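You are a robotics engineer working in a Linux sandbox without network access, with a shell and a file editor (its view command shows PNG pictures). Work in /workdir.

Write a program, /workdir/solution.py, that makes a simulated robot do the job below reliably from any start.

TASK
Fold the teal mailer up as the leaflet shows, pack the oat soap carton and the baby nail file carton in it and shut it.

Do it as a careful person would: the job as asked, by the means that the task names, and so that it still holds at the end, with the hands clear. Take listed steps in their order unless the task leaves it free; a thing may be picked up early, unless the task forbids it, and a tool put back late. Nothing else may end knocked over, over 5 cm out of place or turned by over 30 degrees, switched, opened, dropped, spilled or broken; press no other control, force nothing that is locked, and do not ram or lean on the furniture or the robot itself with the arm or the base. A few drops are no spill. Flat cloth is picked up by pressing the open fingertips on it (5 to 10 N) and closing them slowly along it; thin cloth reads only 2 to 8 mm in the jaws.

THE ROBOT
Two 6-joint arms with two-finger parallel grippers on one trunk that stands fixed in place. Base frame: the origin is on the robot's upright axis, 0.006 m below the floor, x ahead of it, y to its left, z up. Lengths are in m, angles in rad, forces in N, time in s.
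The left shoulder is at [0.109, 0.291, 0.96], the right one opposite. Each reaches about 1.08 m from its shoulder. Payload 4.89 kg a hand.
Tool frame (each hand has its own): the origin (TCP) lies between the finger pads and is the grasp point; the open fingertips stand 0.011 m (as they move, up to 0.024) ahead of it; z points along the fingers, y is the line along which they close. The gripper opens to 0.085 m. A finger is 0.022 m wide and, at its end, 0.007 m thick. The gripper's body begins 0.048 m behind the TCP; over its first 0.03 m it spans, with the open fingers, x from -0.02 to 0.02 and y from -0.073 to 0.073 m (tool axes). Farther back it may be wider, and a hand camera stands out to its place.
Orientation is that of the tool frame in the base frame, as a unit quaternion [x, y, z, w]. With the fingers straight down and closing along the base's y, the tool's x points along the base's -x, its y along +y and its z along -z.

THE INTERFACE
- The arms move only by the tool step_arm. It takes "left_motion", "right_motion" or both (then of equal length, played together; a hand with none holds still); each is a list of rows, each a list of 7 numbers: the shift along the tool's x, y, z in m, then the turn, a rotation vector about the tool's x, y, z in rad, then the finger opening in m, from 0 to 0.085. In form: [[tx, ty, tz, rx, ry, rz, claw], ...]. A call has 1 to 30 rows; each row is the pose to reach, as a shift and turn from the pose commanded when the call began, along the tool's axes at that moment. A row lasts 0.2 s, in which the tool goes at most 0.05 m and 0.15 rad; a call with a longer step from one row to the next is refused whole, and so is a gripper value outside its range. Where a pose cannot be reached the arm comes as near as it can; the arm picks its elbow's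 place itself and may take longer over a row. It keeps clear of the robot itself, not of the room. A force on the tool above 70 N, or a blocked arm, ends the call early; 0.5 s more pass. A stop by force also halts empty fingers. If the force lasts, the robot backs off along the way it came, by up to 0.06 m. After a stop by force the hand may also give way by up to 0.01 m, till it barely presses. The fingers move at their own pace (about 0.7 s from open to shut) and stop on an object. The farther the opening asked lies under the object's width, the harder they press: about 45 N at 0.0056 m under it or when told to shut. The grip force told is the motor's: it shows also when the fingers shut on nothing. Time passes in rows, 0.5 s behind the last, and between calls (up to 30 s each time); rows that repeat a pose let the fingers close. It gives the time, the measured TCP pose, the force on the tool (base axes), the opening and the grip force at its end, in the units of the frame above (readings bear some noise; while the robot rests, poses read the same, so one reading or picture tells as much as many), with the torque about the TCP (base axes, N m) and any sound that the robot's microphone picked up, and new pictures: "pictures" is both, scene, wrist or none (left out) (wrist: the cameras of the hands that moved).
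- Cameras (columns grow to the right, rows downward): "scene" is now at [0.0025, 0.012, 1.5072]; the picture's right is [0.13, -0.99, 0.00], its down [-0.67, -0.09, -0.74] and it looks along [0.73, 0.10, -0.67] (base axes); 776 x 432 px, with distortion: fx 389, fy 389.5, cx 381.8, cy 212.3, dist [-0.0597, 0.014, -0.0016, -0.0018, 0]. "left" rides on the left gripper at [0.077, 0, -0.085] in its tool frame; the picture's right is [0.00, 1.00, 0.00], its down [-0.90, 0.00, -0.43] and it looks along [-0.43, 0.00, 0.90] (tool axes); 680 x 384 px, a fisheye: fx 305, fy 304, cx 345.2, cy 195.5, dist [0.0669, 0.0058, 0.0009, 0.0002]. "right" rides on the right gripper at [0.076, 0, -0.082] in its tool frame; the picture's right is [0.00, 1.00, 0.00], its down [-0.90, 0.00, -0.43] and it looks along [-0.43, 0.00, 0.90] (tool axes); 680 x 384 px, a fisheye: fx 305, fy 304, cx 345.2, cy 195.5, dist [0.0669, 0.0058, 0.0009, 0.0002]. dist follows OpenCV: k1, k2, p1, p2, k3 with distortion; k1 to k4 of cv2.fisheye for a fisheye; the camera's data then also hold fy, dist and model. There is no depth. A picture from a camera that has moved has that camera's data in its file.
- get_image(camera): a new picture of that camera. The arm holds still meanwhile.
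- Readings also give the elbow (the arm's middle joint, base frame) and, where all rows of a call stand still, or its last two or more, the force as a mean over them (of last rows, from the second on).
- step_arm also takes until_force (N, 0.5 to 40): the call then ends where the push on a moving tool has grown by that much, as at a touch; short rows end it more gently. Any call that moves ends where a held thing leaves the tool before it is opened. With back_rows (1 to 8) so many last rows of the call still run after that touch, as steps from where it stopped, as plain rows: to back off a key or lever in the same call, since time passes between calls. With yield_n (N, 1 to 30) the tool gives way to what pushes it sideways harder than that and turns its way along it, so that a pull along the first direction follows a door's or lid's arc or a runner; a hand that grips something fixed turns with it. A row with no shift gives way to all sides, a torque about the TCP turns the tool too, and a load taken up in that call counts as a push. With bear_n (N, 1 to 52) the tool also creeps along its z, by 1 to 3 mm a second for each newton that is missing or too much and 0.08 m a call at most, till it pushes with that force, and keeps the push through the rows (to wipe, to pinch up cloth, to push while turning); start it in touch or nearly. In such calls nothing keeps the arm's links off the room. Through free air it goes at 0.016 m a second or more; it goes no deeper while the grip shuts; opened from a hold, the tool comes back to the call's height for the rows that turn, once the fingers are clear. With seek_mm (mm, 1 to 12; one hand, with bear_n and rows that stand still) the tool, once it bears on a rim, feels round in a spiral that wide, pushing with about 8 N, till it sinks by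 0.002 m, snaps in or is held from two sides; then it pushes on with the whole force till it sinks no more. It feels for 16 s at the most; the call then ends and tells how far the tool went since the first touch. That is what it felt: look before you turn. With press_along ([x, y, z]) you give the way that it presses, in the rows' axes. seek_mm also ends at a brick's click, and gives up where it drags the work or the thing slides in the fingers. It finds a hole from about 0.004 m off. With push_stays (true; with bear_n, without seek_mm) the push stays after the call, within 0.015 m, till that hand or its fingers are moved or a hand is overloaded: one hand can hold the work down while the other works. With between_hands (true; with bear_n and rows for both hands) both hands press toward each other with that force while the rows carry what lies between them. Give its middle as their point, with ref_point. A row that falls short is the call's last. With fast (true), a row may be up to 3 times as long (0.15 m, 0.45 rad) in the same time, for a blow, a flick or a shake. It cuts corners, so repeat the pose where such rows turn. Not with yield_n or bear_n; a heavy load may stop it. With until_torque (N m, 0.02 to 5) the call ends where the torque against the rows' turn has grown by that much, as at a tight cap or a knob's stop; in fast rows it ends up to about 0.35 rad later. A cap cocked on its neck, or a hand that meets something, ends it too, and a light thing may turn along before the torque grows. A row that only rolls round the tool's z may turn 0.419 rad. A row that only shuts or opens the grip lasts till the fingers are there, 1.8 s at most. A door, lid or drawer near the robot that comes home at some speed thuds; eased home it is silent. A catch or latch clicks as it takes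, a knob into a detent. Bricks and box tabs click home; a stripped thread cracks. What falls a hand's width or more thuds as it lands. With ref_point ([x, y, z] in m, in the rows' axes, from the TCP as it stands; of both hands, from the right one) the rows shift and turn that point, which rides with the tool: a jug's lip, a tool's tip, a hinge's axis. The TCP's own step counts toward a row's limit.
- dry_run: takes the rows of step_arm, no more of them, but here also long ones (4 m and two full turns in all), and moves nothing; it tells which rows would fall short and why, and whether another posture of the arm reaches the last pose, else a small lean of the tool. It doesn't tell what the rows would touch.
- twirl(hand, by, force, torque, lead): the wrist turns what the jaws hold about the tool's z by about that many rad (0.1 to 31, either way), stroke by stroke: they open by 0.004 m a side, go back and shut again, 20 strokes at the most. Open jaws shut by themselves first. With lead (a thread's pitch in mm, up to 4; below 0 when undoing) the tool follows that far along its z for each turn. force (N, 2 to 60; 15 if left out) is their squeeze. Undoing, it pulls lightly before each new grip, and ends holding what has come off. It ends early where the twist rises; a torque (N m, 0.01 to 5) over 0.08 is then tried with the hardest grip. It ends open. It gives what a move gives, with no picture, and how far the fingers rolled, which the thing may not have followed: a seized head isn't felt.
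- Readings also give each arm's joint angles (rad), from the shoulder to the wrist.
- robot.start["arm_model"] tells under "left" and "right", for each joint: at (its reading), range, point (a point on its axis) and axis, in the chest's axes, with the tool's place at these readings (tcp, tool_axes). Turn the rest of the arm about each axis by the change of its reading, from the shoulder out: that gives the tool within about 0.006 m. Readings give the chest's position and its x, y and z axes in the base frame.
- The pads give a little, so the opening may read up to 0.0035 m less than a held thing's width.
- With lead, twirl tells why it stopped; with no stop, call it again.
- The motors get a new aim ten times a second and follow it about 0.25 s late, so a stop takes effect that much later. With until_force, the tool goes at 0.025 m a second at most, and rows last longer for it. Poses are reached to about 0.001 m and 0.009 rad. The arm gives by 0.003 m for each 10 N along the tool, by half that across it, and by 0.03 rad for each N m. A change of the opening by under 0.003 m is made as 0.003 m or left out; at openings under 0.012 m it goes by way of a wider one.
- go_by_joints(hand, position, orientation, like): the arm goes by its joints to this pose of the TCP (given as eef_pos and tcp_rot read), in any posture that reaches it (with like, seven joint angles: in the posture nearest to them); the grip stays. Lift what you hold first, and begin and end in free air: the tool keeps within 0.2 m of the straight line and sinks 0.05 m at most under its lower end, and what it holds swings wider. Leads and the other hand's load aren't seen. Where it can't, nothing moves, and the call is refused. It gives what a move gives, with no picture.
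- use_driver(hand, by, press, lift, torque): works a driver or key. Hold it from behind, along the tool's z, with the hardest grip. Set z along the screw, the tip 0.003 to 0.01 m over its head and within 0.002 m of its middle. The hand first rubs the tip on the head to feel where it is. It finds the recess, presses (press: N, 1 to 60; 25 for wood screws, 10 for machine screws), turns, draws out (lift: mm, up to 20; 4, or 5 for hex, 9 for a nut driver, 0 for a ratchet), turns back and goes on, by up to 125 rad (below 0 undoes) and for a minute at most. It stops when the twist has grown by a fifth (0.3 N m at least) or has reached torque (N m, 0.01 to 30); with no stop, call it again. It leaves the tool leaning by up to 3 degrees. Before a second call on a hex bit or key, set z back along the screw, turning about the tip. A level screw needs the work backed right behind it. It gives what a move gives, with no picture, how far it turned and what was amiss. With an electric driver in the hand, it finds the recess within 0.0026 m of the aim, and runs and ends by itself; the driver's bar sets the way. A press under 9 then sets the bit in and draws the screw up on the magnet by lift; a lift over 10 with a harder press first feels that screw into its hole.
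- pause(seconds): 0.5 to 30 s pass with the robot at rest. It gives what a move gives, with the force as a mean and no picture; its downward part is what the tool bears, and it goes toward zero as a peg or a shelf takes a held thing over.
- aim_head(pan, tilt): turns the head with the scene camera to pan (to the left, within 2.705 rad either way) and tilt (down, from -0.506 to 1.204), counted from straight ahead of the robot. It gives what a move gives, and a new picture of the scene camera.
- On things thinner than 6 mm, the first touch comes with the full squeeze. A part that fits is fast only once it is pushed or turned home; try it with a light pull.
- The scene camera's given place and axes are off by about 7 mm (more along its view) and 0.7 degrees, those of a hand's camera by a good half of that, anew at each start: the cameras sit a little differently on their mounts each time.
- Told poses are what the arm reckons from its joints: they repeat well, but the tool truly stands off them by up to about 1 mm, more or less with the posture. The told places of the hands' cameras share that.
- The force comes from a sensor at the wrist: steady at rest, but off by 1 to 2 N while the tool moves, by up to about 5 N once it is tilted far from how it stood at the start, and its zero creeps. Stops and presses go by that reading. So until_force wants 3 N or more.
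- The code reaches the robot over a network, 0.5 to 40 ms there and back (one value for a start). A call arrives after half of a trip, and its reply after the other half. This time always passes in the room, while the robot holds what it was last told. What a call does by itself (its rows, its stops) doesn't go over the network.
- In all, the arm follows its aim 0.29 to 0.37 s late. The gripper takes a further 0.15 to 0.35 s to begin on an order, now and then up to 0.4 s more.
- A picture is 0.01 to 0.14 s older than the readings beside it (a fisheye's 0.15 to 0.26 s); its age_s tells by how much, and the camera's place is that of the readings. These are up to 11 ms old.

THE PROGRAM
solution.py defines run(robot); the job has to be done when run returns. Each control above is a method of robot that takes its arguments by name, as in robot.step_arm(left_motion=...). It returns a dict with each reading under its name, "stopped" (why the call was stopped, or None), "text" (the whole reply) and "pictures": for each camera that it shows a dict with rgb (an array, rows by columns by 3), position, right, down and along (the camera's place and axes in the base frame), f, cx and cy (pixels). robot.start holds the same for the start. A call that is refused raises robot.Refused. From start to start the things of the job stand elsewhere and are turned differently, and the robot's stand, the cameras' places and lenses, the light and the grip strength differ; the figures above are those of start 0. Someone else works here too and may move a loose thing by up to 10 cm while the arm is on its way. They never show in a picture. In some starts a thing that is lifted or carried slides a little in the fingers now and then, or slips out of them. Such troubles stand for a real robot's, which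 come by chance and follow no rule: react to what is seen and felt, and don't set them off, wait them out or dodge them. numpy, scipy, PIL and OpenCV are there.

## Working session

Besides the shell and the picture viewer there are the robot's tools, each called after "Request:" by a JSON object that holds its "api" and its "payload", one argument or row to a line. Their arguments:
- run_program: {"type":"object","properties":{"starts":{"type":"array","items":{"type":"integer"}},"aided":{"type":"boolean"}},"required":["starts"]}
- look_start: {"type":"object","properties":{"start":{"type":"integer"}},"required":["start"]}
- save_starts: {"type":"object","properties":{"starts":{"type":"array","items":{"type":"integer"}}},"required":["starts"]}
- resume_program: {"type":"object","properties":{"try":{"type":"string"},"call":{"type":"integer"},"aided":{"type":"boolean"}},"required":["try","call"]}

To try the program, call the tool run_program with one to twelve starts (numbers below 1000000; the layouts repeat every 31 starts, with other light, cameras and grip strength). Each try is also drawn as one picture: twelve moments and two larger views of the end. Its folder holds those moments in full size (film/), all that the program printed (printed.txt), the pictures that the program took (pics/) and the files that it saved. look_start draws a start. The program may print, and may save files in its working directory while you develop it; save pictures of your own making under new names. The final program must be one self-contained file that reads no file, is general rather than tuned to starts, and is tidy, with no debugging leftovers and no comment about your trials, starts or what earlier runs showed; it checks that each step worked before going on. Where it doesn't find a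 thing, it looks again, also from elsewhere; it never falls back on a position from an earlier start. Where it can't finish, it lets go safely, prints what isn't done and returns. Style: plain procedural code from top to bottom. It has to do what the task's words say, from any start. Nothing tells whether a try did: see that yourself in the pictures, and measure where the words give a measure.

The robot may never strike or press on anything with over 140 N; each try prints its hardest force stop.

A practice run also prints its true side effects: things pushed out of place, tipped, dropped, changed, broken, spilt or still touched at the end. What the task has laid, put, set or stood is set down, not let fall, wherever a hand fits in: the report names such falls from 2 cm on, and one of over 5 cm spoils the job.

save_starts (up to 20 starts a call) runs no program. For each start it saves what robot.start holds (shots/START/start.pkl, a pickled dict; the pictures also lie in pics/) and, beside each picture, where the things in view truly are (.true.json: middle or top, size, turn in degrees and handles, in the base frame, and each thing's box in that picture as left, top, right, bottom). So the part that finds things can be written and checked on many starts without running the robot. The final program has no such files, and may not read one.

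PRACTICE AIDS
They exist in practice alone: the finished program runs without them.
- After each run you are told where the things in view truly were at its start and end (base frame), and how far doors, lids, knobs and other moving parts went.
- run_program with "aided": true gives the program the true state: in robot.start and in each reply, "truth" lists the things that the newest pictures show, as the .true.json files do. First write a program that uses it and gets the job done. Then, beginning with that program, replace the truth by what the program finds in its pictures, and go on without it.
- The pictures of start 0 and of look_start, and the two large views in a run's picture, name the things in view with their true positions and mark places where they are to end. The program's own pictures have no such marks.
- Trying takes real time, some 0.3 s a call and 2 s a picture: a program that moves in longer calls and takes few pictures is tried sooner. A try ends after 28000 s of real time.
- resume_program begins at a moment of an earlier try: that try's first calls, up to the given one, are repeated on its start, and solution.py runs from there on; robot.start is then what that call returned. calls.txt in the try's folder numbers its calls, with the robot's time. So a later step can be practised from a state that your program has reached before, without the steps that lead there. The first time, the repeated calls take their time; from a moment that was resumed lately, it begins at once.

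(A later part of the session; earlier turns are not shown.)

```bash
cd /workdir && cat src/60_fold.py
```

```text
# ---------------------------------------------------------------- folding the walls

def hold_floor(hand):
    """Holds the floor down from this hand's side, clear of the other side's wall."""
    s = SIDE[hand]
    hold_down(hand, [s * 40, 0, 0], turn('y', s * 17) * pointing(-UP, [s, 0, 0]))


def pad_under(s, hinge, a, r, lean, gap=44):
    """The outer pad's end under a flap on this side, which stands at the angle a, r from a point on its hinge."""
    point = np.add(hinge, [r * cosd(a) + 1.5 * sind(a), 0, 1.5 + r * sind(a) - 1.5 * cosd(a)]) * [s, 1, 1]
    return pose(point, turn('y', s * lean) * DOWN, gap, (0, -s * gap / 2, 0))


def set_flap_ajar(s, hinge, length, name):
    """Lifts a flat flap by the pad's friction on its cut edge till it stays ajar. Gives its hinge at the height felt."""
    hand, pivot = HAND[s], np.array(hinge)
    for push in (11, 11, 14, 17, None):
        if known[name] > 9:
            return pivot
        if not push:
            raise Trouble(f'the {name} flap could not be lifted')
        tcp, tool, gap = pad_under(s, hinge, 0, length + 8, 8)
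        travel({hand: [(tcp + z * UP, tool, gap) for z in (40, 9)]})
        idle, r = force(hand), length - 3.5
        touch_down(hand, (tcp - 10 * UP, tool, gap))
        pivot = hinge + (where(hand, (0, -s * gap / 2, 0)) - 1.5) * UP
        for angles in ((0,), (0,), (0, .7, 1.4, 2.2, 3, 4.5, 6.5, 9), (12, 15, 18, 21), (25, 29, 33), (39, 45, 52)):
            move(hand, *[pad_under(s, pivot, a, r - a / 25, 8 + a / 4) for a in angles], step=42 if any(angles) else 3)
            felt = (force(hand) - idle) @ [s * cosd(angles[-1]), 0, sind(angles[-1])]
            r -= np.clip((push - felt) / 3, -3, 3.5)
            if not any(angles):
                pivot[2] += np.clip(((force(hand) - idle)[2] - 3) / 3.3, -1.2, 1.2)
            elif felt < 2:
                break
        move(hand, *[arm.aim[hand]] * 10, pad_under(s, pivot, angles[-1], length + 15, 20))
        travel({hand: [pad_under(s, pivot, 35, length + 45, 30)]})
        known[name] = 18 if felt >= 2 else 1
        track([hand, 'scene'], name)


def get_under_flap(s, hinge, length):
    travel({HAND[s]: [pad_under(s, hinge, 30, length + 40, 45), pad_under(s, hinge, 10, length + 17, 45)]})
    move(HAND[s], *[pad_under(s, hinge, a, length + 15, 45) for a in (7, 5, 4, 3)],
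         pad_under(s, hinge, 4, length - 14, 45), step=12)


def fold_back_wall():
    """Swings the lid, and the back wall with it, over by the left wing, so far that the wall's crease stays."""
    w, d, h = known['wide'], known['deep'], known['high']
    wing, along = 53, 52

    def carry(wall, lid, gap=0, depth=22):
        spot = [11.6 - w - depth * cosd(wing), along, depth * sind(wing)]
        point = [0, d, 1.5] + turn('x', wall).apply([0, h, 0]) + turn('x', lid).apply(spot)
        return pose(point, turn('x', lid) * turn('y', wing - 90) * DOWN, gap)

    def swing(*stages, wait):
        way = [angles for leg in zip(stages, stages[1:]) for angles in np.linspace(*leg, 12)]
        if move_hands({LEFT: [carry(*angles) for angles in way]}, wait=wait):
            way = way[np.argmin([np.linalg.norm(carry(*angles)[0] - measured(LEFT)[0]) for angles in way]):]
            known.update(back=way[0][0], lid=way[0][1] - way[0][0])
            bear_down(RIGHT, 36)
            track(CAMERAS, 'back', 'lid')
            move(LEFT, *[carry(*angles) for angles in way], step=3, wait=wait)
        known.update(back=way[-1][0], lid=way[-1][1] - way[-1][0])

    # The blank turns away from the hand that lifts the wing unless it is held in line with that hand's push.
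    hinge, holder = [w - 11.6, d + h + 66.5, 0], turn('z', 35) * turn('x', 30) * DOWN
    y = next((y for y in range(170, 0, -10) if spare_reach(RIGHT, pose([45, y, 110], holder)) > 20), 0)
    hold_down(RIGHT, [45, y, 0], holder)
    track([LEFT, 'scene'])
    pivot = set_flap_ajar(-1, hinge, 54.8, 'left wing')
    lift_off(RIGHT)
    hold_down(RIGHT, [0, -15, 0], holder, (45, 18))
    track([LEFT, 'scene'])
    hinge[1] = pivot[1] = d + h + along
    get_under_flap(-1, pivot, 54.8)
    move(LEFT, *[pad_under(-1, hinge, a, r, 45) for a, r in ((20, 39), (35, 35), (45, 22))],
         *[pad_under(-1, hinge, wing, 22, 90 - wing, gap) for gap in (44, 36, 28, 20, 12)], carry(0, 0), step=12, wait=4)
    if not 1 < measured(LEFT)[2] < 6:
        raise Trouble('the left wing could not be pinched')
    known['left wing'] = wing
    track(CAMERAS)
    along = where(LEFT)[1] - d - h
    # Bending both creases at once would pry the jaws apart, so first the wall's is broken and then the lid's.
    swing((0, 0), (82, 72), wait=5)
    for _ in range(3):
        track(CAMERAS, 'back', 'lid')
        swing((80, 60), (35, 0), (66, -4), wait=2)
        track(CAMERAS, 'back', 'lid')
        swing((66, -4), (112, 41), (135, 63), wait=17)
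        pried_apart = measured(LEFT)[2] > 5.5
        swing((135, 63), (80, 50), wait=2)
        if not pried_apart:
            break
    travel({LEFT: [*[carry(80, 50, 50, depth) for depth in (26, 26, 85)], rest_pose(LEFT)]})
    withdraw(RIGHT)
    known.update({'back': 66, 'lid': -30, 'left wing': 27})
    track(CAMERAS, 'back', 'lid', 'left wing')
    if known['back'] < 54:
        raise Trouble('the back crease did not stay folded')


def fold_front_wall():
    """Pushes the front wall up and over, from under the table's edge, while the left hand holds the floor."""
    d, h = known['deep'], known['high']

    def under(a, r):
        point = [65, -d - r * cosd(a) - 1.5 * sind(a), 1.5 + r * sind(a) - 1.5 * cosd(a)]
        return pose(point, turn('x', 45) * DOWN, 0, (-11, 0, 0))

    travel({RIGHT: [under(35, h + 70), under(-8, h + 30), under(-14, h - 4)]})
    move(RIGHT, under(0, h - 6), under(12, h - 10), *[under(a, h - 15) for a in np.linspace(24, 134, 16)], wait=20)
    travel({RIGHT: [under(a, h - 13) for a in range(120, 50, -15)] + [under(50, h + 50), rest_pose(RIGHT)]})
    known['front'] = 74
    track(CAMERAS, 'front')


def fold_ear(s, wall):
    """Bends an ear of the front or back wall far inward, so that it springs back to about square."""
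    hand, end, tool = HAND[s], 1 if wall == 'back' else -1, turn('y', s * 45) * DOWN
    w, d, raised = known['wide'], known['deep'], turn('x', end * known[wall])

    def against(a, clear=0):
        normal = raised.apply([s * sind(a), 0, -cosd(a)])
        point = [s * (w - 3.3), end * d, 1.5] + raised.apply([s * 40 * cosd(a), end * 32, 40 * sind(a)])
        spot = np.clip(3 * tool.inv().apply(normal), -1, 1) * [-11, -7, 0]
        return pose(point + (1.5 + clear) * normal, tool, 0, spot)

    tcp, *rest = against(0, 10)
    travel({hand: [(tcp + turn('z', known['yaw']).apply(by), *rest) for by in ([s * 40, 0, 60], [s * 40, 0, 10], [0, 0, 0])]})
    move(hand, *[against(a) for a in np.linspace(0, 145, 16)], wait=20)
    travel({hand: [against(a) for a in np.linspace(145, 70, 6)] + [pose([s * (w + 70), 0, 75], tool, 60)]})
    known[f'{hand} {wall} ear'] = 82
    track(CAMERAS, wall, f'{hand} {wall} ear')


def fold_until(hinge, least, fold, *arguments):
    for _ in range(3):
        fold(*arguments)
        if known[hinge] > least:
            return
    raise Trouble(f'the {hinge} crease did not stay folded')


def fold_walls_and_ears():
    fold_back_wall()
    hold_down(LEFT, [-45, 18, 0], DOWN)
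    track([RIGHT, 'scene'])
    fold_until('front', 45, fold_front_wall)
    for wall in ('front', 'back'):
        fold_until(f'right {wall} ear', 60, fold_ear, 1, wall)
    withdraw(LEFT, RIGHT)
    hold_floor(RIGHT)
    track([LEFT, 'scene'])
    for wall in ('front', 'back'):
        fold_until(f'left {wall} ear', 60, fold_ear, -1, wall)


def raise_side(s):
    """Creases the outer side wall by standing it up together with the flap that hangs on it."""
    hand, w, h = HAND[s], known['wide'], known['high']
    pivot = set_flap_ajar(s, [w + h + 3.7, 0, 0], h + 1.5, f'{hand} inner')
    get_under_flap(s, pivot, h + 1.5)
    stages = np.linspace((6, h + 52, 45), (92, h + 40, 10), 12)
    move(hand, *[pad_under(s, [w, 0, 0], *stage) for stage in stages], wait=12)
    travel({hand: [pad_under(s, [w, 0, 0], *stage) for stage in (
        (75, h + 44, 15), (55, h + 48, 25), (55, h + 105, 25), (40, h + 110, 25))]})
    known.update({f'{hand} outer': 36, f'{hand} inner': 20})
    track([hand, 'scene'], f'{hand} outer', f'{hand} inner')


def square_walls(push):
    """Presses on the right ears and draws them together, which stands the front and back wall upright."""
    tool, x, h = pointing(-UP, [1, 0, 0]), known['wide'] + 2.2, known['high']
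    tool = lean_for_reach(RIGHT, [x, 0, h + 30], tool, 'y') * tool

    def ridge(gap):
        return np.sqrt((h + 3) ** 2 - (52 - gap / 2) ** 2)

    lift_off(RIGHT)
    travel({RIGHT: [shifted(RIGHT, 45 * UP), pose([x, 0, h + 30], tool, 84), pose([x, 0, h + 13], tool, 84)]})
    idle = force(RIGHT)
    touch_down(RIGHT, pose([x, 0, h - 12], tool, 84))
    y, z = 0, where(RIGHT)[2] - push / 3.3 - ridge(84)
    for gap in range(78, 29, -6):
        move(RIGHT, shifted(RIGHT, 0 * UP, gap), pose([x, y, z + ridge(gap)], tool, gap), wait=2)
        felt = force(RIGHT) - idle
        y, z = y + np.clip(felt[1] / 8, -1, 1), z + np.clip((felt[2] - push) / 5, -1.5, 1.5)


def on_inner(outer, inner, r):
    """The spot (|X|, Z) on an inner wall, r from its hinge; the outer and the inner wall stand at these angles to the table."""
    length = known['high'] + 6.5
    return np.array([known['wide'] + length * cosd(outer) + r * cosd(inner) + 1.5 * sind(inner),
                     1.5 + length * sind(outer) + r * sind(inner) - 1.5 * cosd(inner)])


def upper_pad(s, spot, lean, gap):
    return pose([s * spot[0], ROLL_AT, spot[1]], turn('y', s * lean) * DOWN, gap, (0, s * gap / 2, 0))


def roll_inner_wall(s, stages):
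    """One finger rolls the inner wall over the ears while the other backs the outer wall. Tells if it went freely."""
    hand, idle = HAND[s], force(HAND[s])[2]
    for inner, r, below in stages:
        spot = on_inner(90, inner, r)
        across = spot - [known['wide'] + 2.7, known['high'] - below]
        move(hand, upper_pad(s, spot, np.degrees(np.arctan2(across[1], -across[0])), np.hypot(*across)), step=5, wait=1)
        if force(hand)[2] - idle > 14:
            return False
    return True


def roll_side(s):
    """Rolls a side until its double wall stands between the pads. The first side needs the walls held upright."""
    hand = HAND[s]
    over = [(135, 46, 7), (150, 44, 13), (165, 42, 20), (180, 40, 21), (190, 39, 22)]
    down = [(200, 39, 23), (210, 38, 25), (220, 38, 27), (230, 38, 29), (240, 38, 30), (250, 38, 30)]
    for attempt in range(3):
        if not known['locked']:
            square_walls(11 + 3 * attempt)
        if not attempt:
            travel({hand: [upper_pad(s, on_inner(8, a, r), 46, 14) for a, r in ((45, 115), (20, 85), (24, 48))]})
            move(hand, *[upper_pad(s, on_inner(a, a + 28, 48), 54, min(60, 1.5 * a)) for a in range(16, 89, 8)], step=15)
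        if roll_inner_wall(s, down if attempt else over + down):
            break
        roll_inner_wall(s, down[2::-2] + over[-1:])
    else:
        raise Trouble(f'the {hand} inner wall jammed')
    tool = lean_for_reach(hand, [s * known['wide'], ROLL_AT, 32], DOWN, 'x') * DOWN
    move(hand, pose([s * (known['wide'] - 3.5), ROLL_AT, 32], tool, 9), wait=4)
    move(hand, pose([s * (known['wide'] - 4.3), ROLL_AT, 32], tool, 15), wait=2)


def seat_side(s, hardest):
    """The pads keep the tabs over their slots while the palm presses the ridge down. Tells whether they clicked."""
    hand, x, top = HAND[s], s * (known['wide'] - 3.5), known['high'] - 41

    def astride(depth, gap):
        return pose([x, ROLL_AT + 4, top - depth], turn('x', 38) * DOWN, gap)

    arm.heard, gap = '', 8.5
    move(hand, astride(-6, 15), *[astride(0, 15)] * 2, *[astride(0, gap)] * 4, step=10)
    x = where(hand)[0]
    for depth in range(12, 50, 4):
        push = np.linalg.norm(force(hand))
        if push > hardest:
            break
        if push > 40 and gap < 10:
            # The jaws bind on the wall as it widens. They open to the outside, as the inner pad still guides the tabs.
            x, gap = x + s * 1.5, 12
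        stopped = move_hands({hand: [astride(depth + 7 * (push > 62), gap)]}, step=6, wait=3 * int(push > 40))
        if stopped or push > 62 or arm.heard.count('click') > 1:
            break
    move_hands({hand: [astride(0, gap)]}, wait=1)
    return 'click' in arm.heard


def fold_side(s):
    hand = HAND[s]
    fold_until(f'{hand} outer', 18, raise_side, s)
    roll_side(s)
    if not any(seat_side(s, hardest) for hardest in (57, 57, 70, 70, 70)):
        raise Trouble(f'the {hand} tabs did not click')
    lift_off(HAND[-s])
    move(hand, *[shifted(hand, 0 * UP, 30)] * 3, shifted(hand, [0, -36, 70], 30))
    withdraw(LEFT, RIGHT)
    known['locked'] += [f'{hand} {part}' for part in ('outer', 'top', 'inner', 'front ear', 'back ear')]
    known.update(dict.fromkeys(known['locked'], 90), front=88, back=88)
    track(CAMERAS, 'lid', 'left wing')


def fold_sides():
    fold_side(-1)
    hold_floor(LEFT)
    track([RIGHT, 'scene'])
    fold_side(1)
```

```bash
cd /workdir && ls runs/078_start202 runs/078_start202/film; ls runs/078_start202/pics | tail -30; cat runs/078_start202/printed.txt; tail -60 runs/078_start202/calls.txt | cut -c1-200; cat pv.py
```

```text
runs/078_start202:
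calls.txt
film
film.png
pics
printed.txt
solution.py

runs/078_start202/film:
00_0s.png
01_48s.png
02_86s.png
03_129s.png
04_191s.png
05_267s.png
06_370s.png
07_446s.png
08_498s.png
09_576s.png
10_635s.png
11_689s.png
369_right.json
369_right.png
370_scene.json
370_scene.png
376_left.json
376_left.png
377_scene.json
377_scene.png
379_left.json
379_left.png
380_scene.json
380_scene.png
381_right.json
381_right.png
388_left.json
388_left.png
389_scene.json
389_scene.png
394_right.json
394_right.png
395_scene.json
395_scene.png
396_left.json
396_left.png
416_scene.json
416_scene.png
417_left.json
417_left.png
418_right.json
418_right.png
The mailer is folded, packed and shut.
324 573.4 s step_arm
325 573.4 s get_image
326 573.4 s get_image
327 573.5 s get_image
328 576.2 s step_arm
329 576.2 s get_image
330 576.2 s get_image
331 580.0 s step_arm
332 583.9 s step_arm
333 586.7 s step_arm
334 586.7 s get_image
335 586.7 s get_image
336 590.8 s step_arm
337 593.0 s step_arm
338 597.3 s step_arm
339 603.9 s step_arm
340 607.4 s step_arm
341 607.4 s get_image
342 607.4 s get_image
343 611.1 s step_arm
344 611.1 s get_image
345 611.1 s get_image
346 611.4 s get_image
347 617.3 s step_arm
348 621.2 s step_arm
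349 625.0 s step_arm
350 629.5 s step_arm
351 631.8 s step_arm
352 635.0 s step_arm
353 635.0 s get_image
354 635.1 s get_image
355 638.5 s step_arm
356 639.9 s step_arm
357 642.2 s step_arm
358 646.0 s step_arm
359 646.0 s get_image
360 646.1 s get_image
361 646.4 s get_image
362 649.8 s step_arm
363 651.1 s step_arm
364 653.4 s step_arm
365 654.6 s step_arm
366 655.9 s step_arm
367 657.3 s step_arm
368 658.8 s step_arm
369 660.7 s step_arm
370 661.8 s step_arm
371 663.9 s step_arm
372 666.2 s step_arm
373 672.1 s step_arm
374 674.2 s step_arm
375 677.5 s step_arm
376 678.8 s step_arm
377 680.0 s step_arm
378 683.3 s step_arm
379 686.0 s step_arm
380 686.0 s get_image
381 686.0 s get_image
382 686.1 s get_image
383 688.6 s step_arm
import sys,glob
from PIL import Image
r=sys.argv[1]; fs=[glob.glob(f'runs/{r}/pics/{int(n):03d}_*.png')[0] for n in sys.argv[2:]]
c=Image.new('RGB',(1360,384*((len(fs)+1)//2)))
for i,f in enumerate(fs):
    a=Image.open(f)
    if 'scene' in f: a=a.crop((218,110,558,302)).resize((680,384),Image.BICUBIC)
    c.paste(a,(680*(i%2),384*(i//2)))
c.save('a.png')
```

```bash
cd /workdir && ls runs/078_start202/pics/*.png | tail -45 | xargs -n1 basename | tr '\n' ' '; python3 pv.py 078_start202 369 376 379 388 394 417
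```

```text
248_right.png 249_scene.png 254_right.png 255_scene.png 284_scene.png 285_left.png 286_right.png 288_right.png 290_right.png 292_right.png 294_right.png 296_right.png 298_right.png 316_left.png 317_scene.png 318_right.png 323_right.png 326_right.png 328_right.png 330_right.png 332_right.png 350_left.png 351_scene.png 352_right.png 357_right.png 360_scene.png 361_left.png 362_right.png 364_left.png 365_scene.png 369_right.png 370_scene.png 376_left.png 377_scene.png 379_left.png 380_scene.png 381_right.png 388_left.png 389_scene.png 394_right.png 395_scene.png 396_left.png 416_scene.png 417_left.png 418_right.png 
```

View /workdir/a.png

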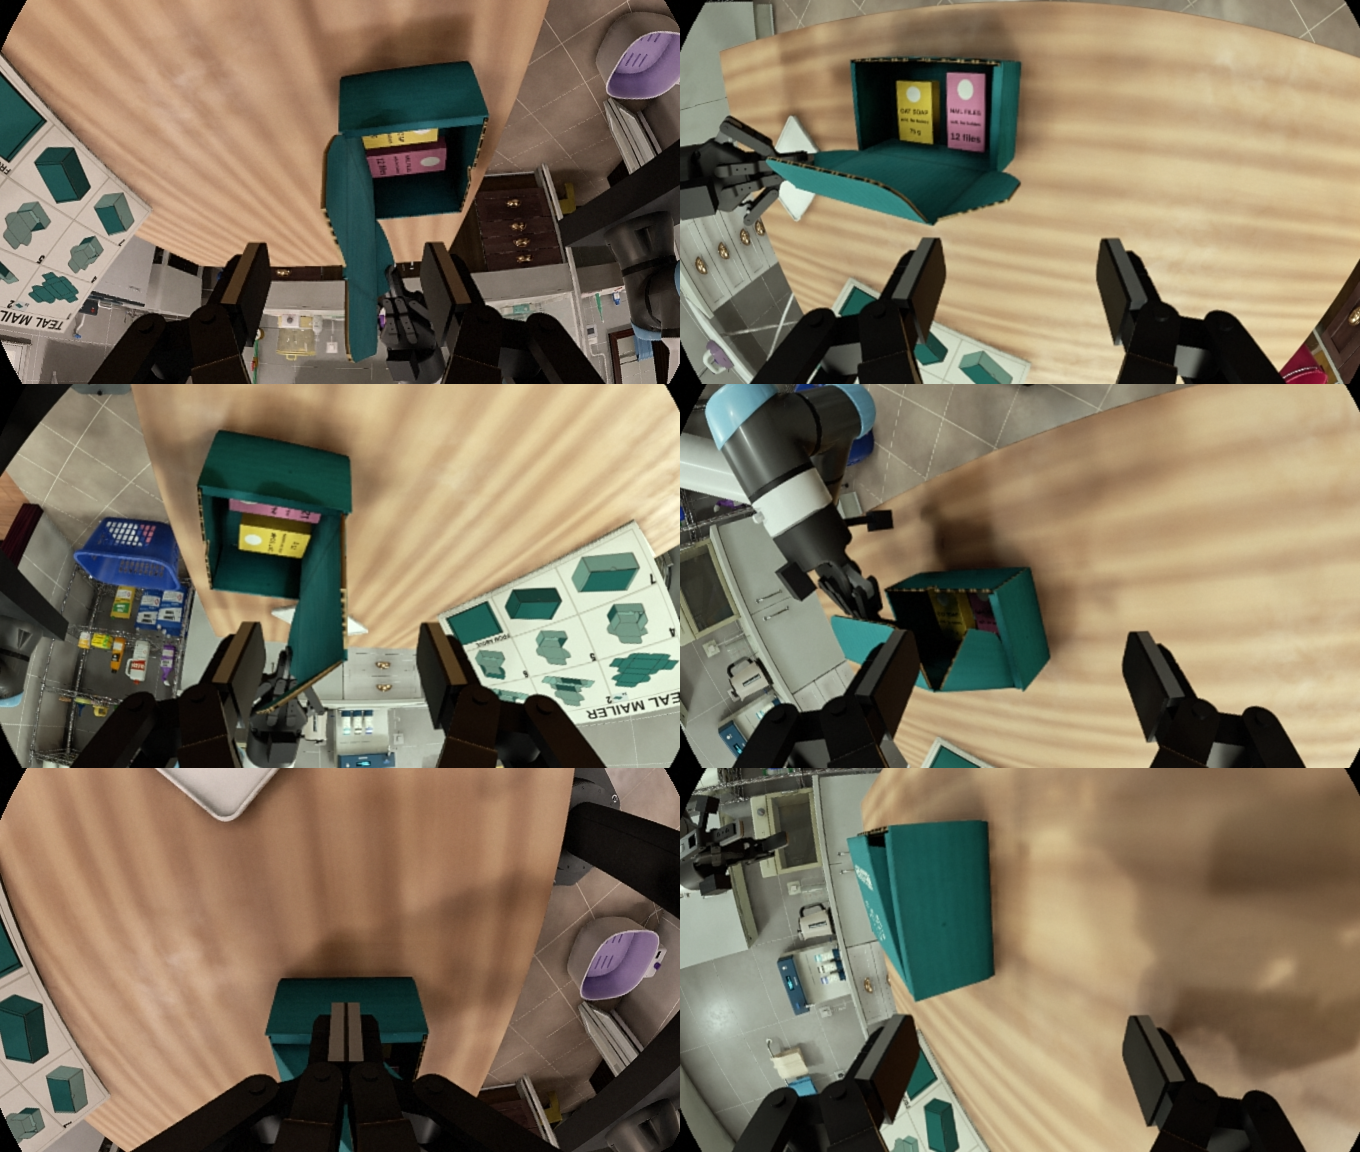

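```bash
cd /workdir && cat dev/wrap.py full.py lg.py; cat res.sh; cp full.py solution.py
```

```text
"""dev wrapper: logs every call against the truth, stores views, checkpoints between stages"""
import sys,pickle,re,time,os,traceback; sys.path.insert(0,'/workdir/dev')
import numpy as np, cv2, main as m
from main import arm, known
np.set_printoptions(precision=1,suppress=True,linewidth=200)
def log(*a):
    with open('log.txt','a') as f: print(re.sub(r'\[ +','[',re.sub(' +',' ',' '.join(map(str,a)))),file=f)
def key(n):
    n=n.replace('teal mailer ','').replace('wall top','top').replace(' wall','').replace('lid wing','wing').replace(' flap','')
    return n
def ab(k): return ''.join(w[0] for w in k.split()) if ' ' in k else k
class Proxy:
    def __init__(s,robot): s.r=robot; s.start=robot.start; s.Refused=robot.Refused; s.n=0; s.T={}; s.seen={}; s.note(robot.start); s.lastM=None
    def note(s,r):
        s.new=[t for t in (r.get('truth') or []) if isinstance(t,dict)]
        s.T.update({t['name']:t for t in s.new})
    def changes(s):
        o=[]
        for t in s.new:
            if 'now' in t and abs(t['now']-s.seen.get(t['name'],0))>=2: s.seen[t['name']]=t['now']; o.append(f"{ab(key(t['name']))}={t['now']:.0f}")
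            if t['name']=='teal mailer' and 'x' in known:
                e=np.r_[m.to_mailer(np.array(t['centre'])*1000)-[0,0,1.5],(t['yaw']-known['yaw']+180)%360-180,t['tilt']]
                if s.lastM is None or abs(e-s.lastM).max()>.7: s.lastM=e; o.append(f'M{e}')
            if 'carton' in t['name'] or 'tray' in t['name']:
                e=np.r_[np.array(t['centre'])*1000,t['yaw'],t.get('tilt',0)]; old=s.seen.setdefault(t['name'],e)
                if abs(e-old).max()>2.5 and 'x' in known: s.seen[t['name']]=e; o.append(f"{t['name'].split()[-2]}{np.r_[m.to_mailer(e[:3]),(e[3]-known['yaw']+90)%180-90,e[4]]}")
        return ' '.join(o)
    def step_arm(s,**k):
        hands=[h for h in ('left','right') if h+'_motion' in k]
        r=s.r.step_arm(**k,**({'pictures':DEBUG[0]} if DEBUG[0] else {})); s.n+=1; s.note(r); arm.now=r
        f=sys._getframe(1)
        while f.f_code.co_name in ('move','move_hands','travel','touch_down'): f=f.f_back
        ex=[re.sub(r'; the commanded.*|approached as far as the arm can','',l)[:170] for l in r['text'].split('\n') if (l.split(':')[0] not in r or l.startswith('stopped') or 'hear' in l or 'out of reach' in l) and 'as much as was asked' not in l and not l.startswith('pic')]
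        log(s.n,f"{f.f_code.co_name}:{f.f_lineno}",*[f"{h[0]}{m.where(h)} F{m.force(h)} g{r[h+'_finger_gap']*1000:.1f}/{r[h+'_finger_force']}" for h in hands if 'x' in known],*[f"H{np.linalg.norm(m.force(h)):.0f}" for h in ('left','right') if h not in hands and 'x' in known and np.linalg.norm(m.force(h))>20],'STOP' if r['stopped'] else '',*ex,s.changes())
        return r
    def get_image(s,camera):
        r=s.r.get_image(camera=camera); s.n+=1; s.note(r); p=r['pictures'][camera]
        pickle.dump(dict(camera=camera,pic=dict(p,rgb=cv2.imencode('.png',p['rgb'])[1]),now={k:v for k,v in arm.now.items() if k!='pictures'},truth=s.new,known=dict(known),model=arm.model),open(f'v{s.n:03d}.pkl','wb'))
        c=s.changes()
        if c: log(s.n,'see',c)
        return r
    def __getattr__(s,name):
        def f(**k): s.n+=1; log(s.n,name,k if name!='dry_run' else ''); return getattr(s.r,name)(**k)
        return f
DEBUG=[None]; CHEAT=[False]
def play(robot,stages,resume=None):
    px=Proxy(robot); t0=time.time()
    if resume:
        px.n,k,arm.aim,arm.model,st=pickle.load(open(f'/workdir/runs/{resume[0]}/s{resume[1]:03d}.pkl','rb')); known.clear(); known.update({'packed':[],**k}); known.setdefault('locked',[h for h in m.HINGES[4:] if 'wing' not in h]*int(known['right top']>45)); known.update(dict.fromkeys(known['locked'],90)); arm.robot=px; px.start=st; arm.now={**st,**robot.start}
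    else: m.begin(px)
    if hasattr(m,'track') and not hasattr(m,'track0'):
        m.track0=m.track
        def track(*a,**k):
            px=arm.robot; px.T={n:t for n,t in px.T.items() if 'now' not in t}; q=m.track0(*a,**k); px.lastM=None; T={key(n):t['now'] for n,t in px.T.items() if 'now' in t}; px.new=[t for t in px.T.values() if t['name']=='teal mailer']
            log(px.n,'TRACK','%.2f'%np.divide(*m.agreement(q,known)[::-1]),px.changes(),*[f"{ab(h)} {known[h]:.0f}/{T.get(h,np.nan):.0f}" for h in m.HINGES if h not in known['locked'] and abs(known[h]-T.get(h,known[h]))>4])
            if CHEAT[0]:
                known.update({h:T[h] for h in m.HINGES if h in T and known[h]}); t=px.T['teal mailer']; known.update(x=t['centre'][0]*1000,y=t['centre'][1]*1000) if abs(px.lastM[:2]).max()>1.5 else 0
            return q
        m.track=track
        fc,sb=m.find_carton,m.slid_by
        def find(v,n):
            c=fc(v,n); t=arm.robot.T.get(n)
            log('FIND',v['camera'],n[:4],c and m.foot_of(c)[:2],c and 'w%.1f'%c['wide'],c and t and np.r_[c['x']-t['centre'][0]*1000,c['y']-t['centre'][1]*1000,(c['yaw']-t['yaw']+90)%180-90,c['wide']-t['size'][0]*1000,c['long']-t['size'][1]*1000]); return c
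        def slid(*a): r=sb(*a); log('SLID',r); return r
        m.find_carton,m.slid_by=find,slid
    for name,f in stages:
        pickle.dump((px.n,dict(known),arm.aim,arm.model,{k:v for k,v in {**px.start,**arm.now}.items() if k!='pictures'}),open(f's{px.n:03d}.pkl','wb'))
        log(f'== {name} @{px.n} t={arm.now["time_s"]:.0f} real={time.time()-t0:.0f}')
        try: f()
        except Exception as e:
            log('FAILED',name,repr(e) if isinstance(e,m.Trouble) else traceback.format_exc()[-900:]); m.take_views('scene','left','right'); return
    pickle.dump((px.n,dict(known),arm.aim,arm.model,{k:v for k,v in {**px.start,**arm.now}.items() if k!='pictures'}),open(f's{px.n:03d}.pkl','wb'))
    log(f'== END @{px.n} t={arm.now["time_s"]:.0f} real={time.time()-t0:.0f}')
import sys; sys.path.insert(0,'/workdir/dev')
from wrap import *
from main import *
def walls():
    DEBUG[0]="scene"; fold_back_wall()
def home():
    DEBUG[0]='scene'; shut_lid()
STAGES=[("place",lay_blank_ready),("walls",fold_walls_and_ears),('sides',fold_sides),('pack',pack_cartons),('flaps',fold_lid_flaps),('home',home)]
def run(robot):
    play(robot,STAGES)
import sys,re,glob
# lg.py RUNGLOB [from-stage] : short log (keeps first and last line of a run of calls from the same source line); -s = stages, tracks and trouble only
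short='-s' in sys.argv; A=[a for a in sys.argv[1:] if a!='-s']
for f in sorted((glob.glob(f'/workdir/runs/{A[0]}/log.txt') or glob.glob(f'/workdir/runs/{A[0]}*/log.txt'))):
    L=open(f).read().split('\n'); print('#',f.split('/')[-2])
    if len(A)>1: L=L[next((i for i,l in enumerate(L) if re.match('(== )?'+A[1]+r'\b',l)),len(L)):]
    if len(A)>2: L=L[:next((i for i,l in enumerate(L) if re.match('(== )?'+A[2]+r'\b',l)),len(L))]
    k=[(re.findall(r'^\d+ (\w+:\d+)',l) or [i])[0] for i,l in enumerate(L)]; out=[]
    for i,l in enumerate(L):
        if short:
            if re.match(r'\d+ \w+:\d+|\d+ see',l) and not re.search('of reach|crack|thud|blocked',l) or re.fullmatch(r'\d+ TRACK [\d.]+ M\[[^]]*\] ?',l) or l.startswith('FIND') and 'None' not in l: continue
        elif 0<i<len(L)-1 and k[i-1]==k[i]==k[i+1] and not re.search('STOP|heard',l): continue
        out.append(re.sub(r'(\d)\.(?=[] ])',r'\1',l)[:200])
    print('\n'.join(out[:110]))
# res.sh RUN CALL stage [stage..] : dev solution that resumes there
r=$1; c=$2; shift; shift
sed "s/play(robot,STAGES)/play(robot,[s for s in STAGES if s[0] in '$*'],('$r',$c))/" full.py > solution.py
```

Request:
{"api": "run_program", "payload": {
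  "starts": [202,210],
  "aided": true
}}

```text
start 202: the program ran to its end; ended at 693 s after 381 calls; force stops 1, the hardest at 70 N; side effects: none; picture: runs/079_start202/film.png
truly, at the start (base frame, m): teal mailer middle [0.673, 0.286, 0.746], turned -51.0 degrees; oat soap carton middle [0.878, -0.061, 0.759], turned 145.0 degrees; teal mailer inside top [0.676, 0.288, 0.748], turned -51.0 degrees; baby nail file carton middle [0.8, -0.006, 0.758], turned 145.0 degrees; teal mailer left back ear middle [0.668, 0.43, 0.746], turned to 0.0 degrees (shut 90.0, open 0.0); teal mailer left inner wall middle [0.55, 0.436, 0.746], turned to -0.0 degrees (shut 90.0, open 0.0); teal mailer left wall top middle [0.572, 0.41, 0.746], turned to -0.0 degrees (shut 90.0, open 0.0); teal mailer left outer wall middle [0.594, 0.383, 0.746], turned to 0.0 degrees (shut 90.0, open 0.0); teal mailer left lid wing middle [0.742, 0.478, 0.746], turned to 0.0 degrees (shut 90.0, open 0.0); gift tray middle [0.839, -0.034, 0.75], turned 145.0 degrees; teal mailer back wall middle [0.741, 0.342, 0.746], turned to -0.0 degrees (shut 90.0, open 0.0); teal mailer left front ear middle [0.533, 0.32, 0.746], turned to -0.0 degrees (shut 90.0, open 0.0); teal mailer lid middle [0.808, 0.396, 0.746], turned to -0.0 degrees (shut 90.0, open 0.0); teal mailer right front ear middle [0.679, 0.142, 0.746], turned to -0.0 degrees (shut 90.0, open 0.0); teal mailer tuck flap middle [0.872, 0.449, 0.746], turned to -0.0 degrees (shut 90.0, open 0.0); teal mailer front wall middle [0.605, 0.23, 0.746], turned to -0.0 degrees (shut 90.0, open 0.0)
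truly, at the end (base frame, m): teal mailer middle [0.673, 0.285, 0.746], turned -79.0 degrees; teal mailer right wall top middle [0.69, 0.196, 0.809], turned to 93.1 degrees (shut 90.0, open 0.0); teal mailer left wall top middle [0.657, 0.373, 0.81], turned to 79.3 degrees (shut 90.0, open 0.0); teal mailer right outer wall middle [0.69, 0.193, 0.778], turned to 89.6 degrees (shut 90.0, open 0.0); teal mailer left outer wall middle [0.656, 0.377, 0.778], turned to 89.7 degrees (shut 90.0, open 0.0); teal mailer right lid wing middle [0.689, 0.204, 0.784], turned to 87.9 degrees (shut 90.0, open 0.0); teal mailer left inner wall middle [0.657, 0.37, 0.78], turned to 99.9 degrees (shut 90.0, open 0.0); teal mailer right inner wall middle [0.689, 0.199, 0.778], turned to 87.3 degrees (shut 90.0, open 0.0); teal mailer lid middle [0.674, 0.285, 0.807], turned to 91.3 degrees (shut 90.0, open 0.0); teal mailer front wall middle [0.617, 0.274, 0.778], turned to 89.3 degrees (shut 90.0, open 0.0); gift tray middle [0.839, -0.034, 0.75], turned 145.0 degrees
truly, parts that move: teal mailer left back ear turns from 90 (shut) to 0 (open) degrees: 0 at the start, 0 to 144 on the way, 89.5 at the end; teal mailer left inner wall turns from 90 (shut) to 0 (open) degrees: -0 at the start, -0 to 138.9 on the way, 99.9 at the end; teal mailer left wall top turns from 90 (shut) to 0 (open) degrees: -0 at the start, -0.4 to 80.9 on the way, 79.3 at the end; teal mailer left outer wall turns from 90 (shut) to 0 (open) degrees: 0 at the start, 0 to 90.5 on the way, 89.7 at the end; teal mailer left lid wing turns from 90 (shut) to 0 (open) degrees: 0 at the start, 0 to 94.2 on the way, 89 at the end; teal mailer back wall turns from 90 (shut) to 0 (open) degrees: -0 at the start, -0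 to 130.3 on the way, 91.1 at the end; teal mailer left front ear turns from 90 (shut) to 0 (open) degrees: -0 at the start, -0 to 142.9 on the way, 89.5 at the end; teal mailer lid turns from 90 (shut) to 0 (open) degrees: -0 at the start, -66.6 to 91.3 on the way, 91.3 at the end

start 210: the program ran to its end; ended at 685 s after 371 calls; force stops 0; side effects: none; picture: runs/079_start210/film.png
truly, at the start (base frame, m): teal mailer middle [0.665, 0.049, 0.735], turned -56.0 degrees; oat soap carton middle [0.664, -0.276, 0.747], turned -36.0 degrees; teal mailer inside top [0.668, 0.051, 0.736], turned -56.0 degrees; baby nail file carton middle [0.74, -0.332, 0.746], turned -36.0 degrees; teal mailer left wall top middle [0.576, 0.182, 0.735], turned to -0.0 degrees (shut 90.0, open 0.0); teal mailer left inner wall middle [0.557, 0.21, 0.735], turned to -0.0 degrees (shut 90.0, open 0.0); teal mailer left outer wall middle [0.595, 0.153, 0.735], turned to -0.0 degrees (shut 90.0, open 0.0); teal mailer left front ear middle [0.529, 0.096, 0.735], turned to -0.0 degrees (shut 90.0, open 0.0); gift tray middle [0.702, -0.304, 0.738], turned -36.0 degrees; teal mailer left back ear middle [0.673, 0.193, 0.735], turned to 0.0 degrees (shut 90.0, open 0.0); teal mailer right front ear middle [0.657, -0.095, 0.735], turned to -0.0 degrees (shut 90.0, open 0.0); teal mailer front wall middle [0.592, 0.0, 0.735], turned to -0.0 degrees (shut 90.0, open 0.0); teal mailer back wall middle [0.738, 0.098, 0.735], turned to -0.0 degrees (shut 90.0, open 0.0); teal mailer left lid wing middle [0.752, 0.233, 0.735], turned to 0.0 degrees (shut 90.0, open 0.0); teal mailer right inner wall middle [0.773, -0.113, 0.735], turned to -0.0 degrees (shut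 90.0, open 0.0); teal mailer right wall top middle [0.754, -0.084, 0.735], turned to -0.0 degrees (shut 90.0, open 0.0)
truly, at the end (base frame, m): teal mailer middle [0.649, 0.074, 0.735], turned -94.0 degrees; teal mailer right wall top middle [0.643, -0.016, 0.798], turned to 82.9 degrees (shut 90.0, open 0.0); teal mailer left wall top middle [0.655, 0.164, 0.797], turned to 92.5 degrees (shut 90.0, open 0.0); teal mailer right outer wall middle [0.642, -0.019, 0.766], turned to 89.7 degrees (shut 90.0, open 0.0); teal mailer right lid wing middle [0.644, -0.009, 0.772], turned to 87.9 degrees (shut 90.0, open 0.0); teal mailer right inner wall middle [0.643, -0.013, 0.767], turned to 97.5 degrees (shut 90.0, open 0.0); teal mailer left outer wall middle [0.655, 0.167, 0.766], turned to 89.6 degrees (shut 90.0, open 0.0); teal mailer left inner wall middle [0.655, 0.16, 0.766], turned to 86.9 degrees (shut 90.0, open 0.0); teal mailer lid middle [0.649, 0.074, 0.795], turned to 91.2 degrees (shut 90.0, open 0.0); teal mailer front wall middle [0.592, 0.078, 0.766], turned to 89.3 degrees (shut 90.0, open 0.0); gift tray middle [0.702, -0.304, 0.738], turned -36.0 degrees
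truly, parts that move: teal mailer left wall top turns from 90 (shut) to 0 (open) degrees: -0 at the start, -0.1 to 95 on the way, 92.5 at the end; teal mailer left inner wall turns from 90 (shut) to 0 (open) degrees: -0 at the start, -0 to 140.6 on the way, 86.9 at the end; teal mailer left outer wall turns from 90 (shut) to 0 (open) degrees: -0 at the start, -0 to 90.5 on the way, 89.6 at the end; teal mailer left front ear turns from 90 (shut) to 0 (open) degrees: -0 at the start, -0 to 143.9 on the way, 89.5 at the end; teal mailer left back ear turns from 90 (shut) to 0 (open) degrees: 0 at the start, 0 to 143.5 on the way, 89.5 at the end; teal mailer right front ear turns from 90 (shut) to 0 (open) degrees: -0 at the start, -0 to 141.5 on the way, 89.5 at the end; teal mailer front wall turns from 90 (shut) to 0 (open) degrees: -0 at the start, -0 to 129 on the way, 89.3 at the end; teal mailer back wall turns from 90 (shut) to 0 (open) degrees: -0 at the start, -0 to 128.1 on the way, 91.1 at the end
```

```bash
cd /workdir; python3 lg.py 079_start202 flaps; grep -n "STOP" runs/079_start202/log.txt | grep -v "push on\|grown" | cut -c1-250 | head -30
```

```text
# 079_start202
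== flaps @325 t=583 real=1062
328 TRACK 0.06 M[-0.7 -0.7 -0.4 -0.5 0 ]
329 pinch_wing:1363 l[-148.4 105.9 175.9] F[-0.7 -0.8 -0.8] g64.9/0.1 
331 TRACK 0.05 M[-3 -0.2 -0.4 -0.7 0 ]
332 pinch_wing:1365 l[-109.5 86.7 120.5] F[-0.9 -1.8 -1 ] g3.1/85.8 
333 swing_lid:1385 l[-109.2 45.9 126.7] F[-1.5 -0.2 -0.6] g3.1/85.9 M[-2.4 1.7 -0.4 0.3 0 ] lid=-1 back=91
334 pinch_wing:1363 r[153.1 42.7 181.8] F[-3 0.2 0.1] g64.9/0.0 
336 TRACK 0.08 M[0.4 -1.2 -0.4 0.3 0 ]
337 pinch_wing:1365 r[110.4 51.5 126.5] F[-3.5 -0.6 -0.3] g2.7/86.2 M[1.9 0.4 -0.4 1.3 0 ] soap[34.8 12.5 13.1 1.3 0 ] rw=13
338 let_wing_go:1378 l[-174.2 32.2 160.8] F[-0.7 -1.9 -0.9] g13.9/0.2 M[0.6 2.9 -0.4 -1.7 0 ] soap[34.1 13.7 13.1 -1.7 0 ] file[-36 9.7 12.1 0.3 0 ] rw=11
339 fold_tuck_flap:1398 l[56.9 90.9 218.5] F[-0.2 -0.2 -0.4] g0.0/73.0 M[-1 4.4 -0.4 -2.7 0 ]
340 fold_tuck_flap:1399 l[56.3 10.4 171.7] F[-0.6 1.4 3.8] g0.0/73.5 M[-1 4.4 -0.4 -1.7 0 ] tuck=97
341 fold_tuck_flap:1400 l[-170 29.5 245 ] F[-0.5 -1.2 0.1] g64.3/0.1 M[-3 8.2 -0.4 -4.7 0 ] soap[31.5 15.6 13.1 -4.7 0 ] file[-38.4 15.6 12.1 -2.7 0 ] rw=7 tuck=54
343 TRACK 0.06 M[-1.4 -0.7 -0.4 -0.1 0 ]
344 pinch_wing:1363 l[-150.7 30.4 181 ] F[-0.6 -0.6 -0.6] g64.3/0.1 M[-2.1 0.5 -0.4 -1.1 0 ]
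346 TRACK 0.07 M[-2.9 -0.7 -0.4 -0.5 0 ] lw 19/23
347 pinch_wing:1365 l[-110.2 49.3 126.5] F[0.2 -1.5 -1.1] g3.1/85.2 M[-3.7 0.5 -0.4 -1.5 0 ] file[-39.3 5.7 12.1 0.5 0 ] lw=20
348 swing_lid:1385 l[-79.8 38.8 130.9] F[0.1 0.1 0.1] g3.1/86.0 r[79.8 38.9 130.7] F[0.9 -0.1 0.2] g2.7/86.3 M[0.2 -0.3 -0.4 0.5 0 ] file[-36 2 12.1 2.5 0 ] rw=94 lw=94 lid=-11
350 swing_lid:1385 l[-80 -3.6 98.2] F[0.2 -0.1 4.8] g3.1/85.9 r[79.8 -3.8 97.6] F[1.2 0.1 -1.4] g2.7/85.7 M[-0.5 1.1 -0.4 -0.5 0 ] soap[33.6 3.4 13.1 0.5 0 ] file[-36.2 -3.8 12.1 1.5 0 ] lid=36
== home @350 t=637 real=1204
351 let_wing_go:1378 l[-120.7 -45.4 109.9] F[1.7 -0.2 0.4] g13.9/0.1 lw=87
352 take_lid_in_fork:1444 l[-200.4 -79.9 179.8] F[-0.3 -1.5 -0.8] g84.0/0.1 
354 TRACK 0.06 M[-0.8 -1.3 -0.4 -0.2 0 ]
355 take_lid_in_fork:1447 l[0.1 -6.9 165.6] F[-0.5 -0.2 -0.9] g57.1/0.1 
356 take_lid_in_fork:1448 l[10.4 -14.6 139.4] F[-1.8 -0.8 1.6] g57.1/0.5 tuck=70
357 let_wing_go:1378 r[120.1 -47.8 109.1] F[0.1 -0.8 -2.6] g13.9/0.0 M[0.6 0.5 -0.4 -1.2 0 ] rw=87
358 pin_mailer:1455 r[159.5 -0.3 114.3] F[-0.4 -0.1 0.1] g0.0/73.0 
360 TRACK 0.09 M[0.9 -0.8 -0.4 0.1 0 ] rw 94/87
361 hold_down:623 r[98.8 0.1 74.3] F[-0.9 0.5 -0.1] g0.0/73.6 
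362 hold_down:624 r[98.9 0.2 65.1] F[-0.3 0.2 1.6] g0.0/81.6 STOP 
363 bear_down:616 r[97.9 0.3 64.3] F[2.7 -8.9 33.3] g0.0/81.9 tuck=68
364 steer_tuck_flap_in:1463 l[10.8 -16.7 137.3] F[1.2 -1.3 2 ] g54.1/0.7 H47 tuck=78
369 steer_tuck_flap_in:1463 l[10.7 -33.3 88.8] F[-0.3 -2 3.7] g38.1/4.4 H46 lid=64
370 steer_tuck_flap_in:1466 l[10 -48.1 93.2] F[-0.2 2.3 1.7] g60.9/1.8 H46 tuck=103 lid=70
371 shut_lid:1495 l[10.1 -50.7 66.4] F[0 -0.5 6.1] g60.9/2.0 H46 tuck=88 lid=91
372 lift_off:635 l[10.4 -50.2 82.8] F[-0.5 -0.7 -1.1] g60.5/0.0 H46 
373 withdraw:643 l[-200.7 -79.5 180.5] F[-0.6 -1 -0.9] g84.3/0.1 H46 
374 lift_off:635 r[98.9 1 64.8] F[-0 0.2 13.9] g0.0/81.2 
375 lift_off:635 r[98 -0.1 77.2] F[-0.7 0.2 -0.2] g0.0/72.9 
376 withdraw:643 r[200.2 -80.6 180.1] F[-2 -0.2 -0.5] g84.7/0.1 
377 lid_is_shut:1474 l[-200.2 19.8 50.4] F[-1.3 -1.4 -1.5] g84.3/0.0 
380 TRACK 0.06 M[-0.3 -0.9 -0.4 0.2 0 ]
381 lid_is_shut:1478 l[-200.1 -80 180.2] F[-0.6 -1.9 -1 ] g84.3/0.0 
== END @381 t=693 real=1329

5:7 slide_blank:790 l[-133.5 81.4 3.3] F[-0.1 -1.2 2.1] g43.9/0.1 STOP 
6:8 slide_blank:790 r[133.7 -81.4 3.4] F[-1.1 0.4 1.2] g44.5/0.0 STOP 
15:25 hold_down:624 r[44.5 170.2 8.9] F[-0.8 -0.9 1.6] g0.0/81.2 STOP 
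19:30 set_flap_ajar:842 l[-122.6 185.9 3.8] F[-0.1 -1. 2.2] g43.9/0.3 H48 STOP 
32:44 hold_down:624 r[-0.2 -14.7 8.9] F[-1. -0.7 0.7] g0.0/81.4 STOP 
52:73 hold_down:624 l[-45.2 17.9 2.9] F[0.8 0.4 1.1] g0.0/81.9 STOP 
75:103 hold_down:624 r[39.9 0.4 6.5] F[-1. 0. 2.] g0.0/82.1 STOP 
90:122 set_flap_ajar:842 l[-211. -0.1 3.8] F[1.3 -0.8 1.6] g43.9/0.0 H46 STOP 
108:142 square_walls:1001 r[95.9 0.3 66.4] F[0.2 -0.6 2.7] g84.7/0.2 STOP M[-0.6 -1.4 0.6 -0.5 0. ]
153:187 seat_side:1070 l[-90.8 12.6 15.3] F[3.8 -2.6 69.2] g11.9/0.9 STOP stopped in row 3 (left hand): the force on the tool passed its limit at 70 N (the readings are from after the stop) M[-1.6 2. -0.4 -1.5 0. ]
169:204 hold_down:624 l[-40.4 0.2 6.1] F[0.1 -0. 0.5] g0.0/82.1 STOP 
173:209 set_flap_ajar:842 r[211. -0.2 4.5] F[-1.4 -0.1 2. ] g43.9/0.1 H45 STOP 
248:289 carry_in:1283 r[-35.4 7.8 10.1] F[-1.6 0.3 0.8] g47.9/3.2 STOP file[-33.8 6.6 17.1 -0.5 13. ]
313:362 hold_down:624 r[98.9 0.2 65.1] F[-0.3 0.2 1.6] g0.0/81.6 STOP 
```

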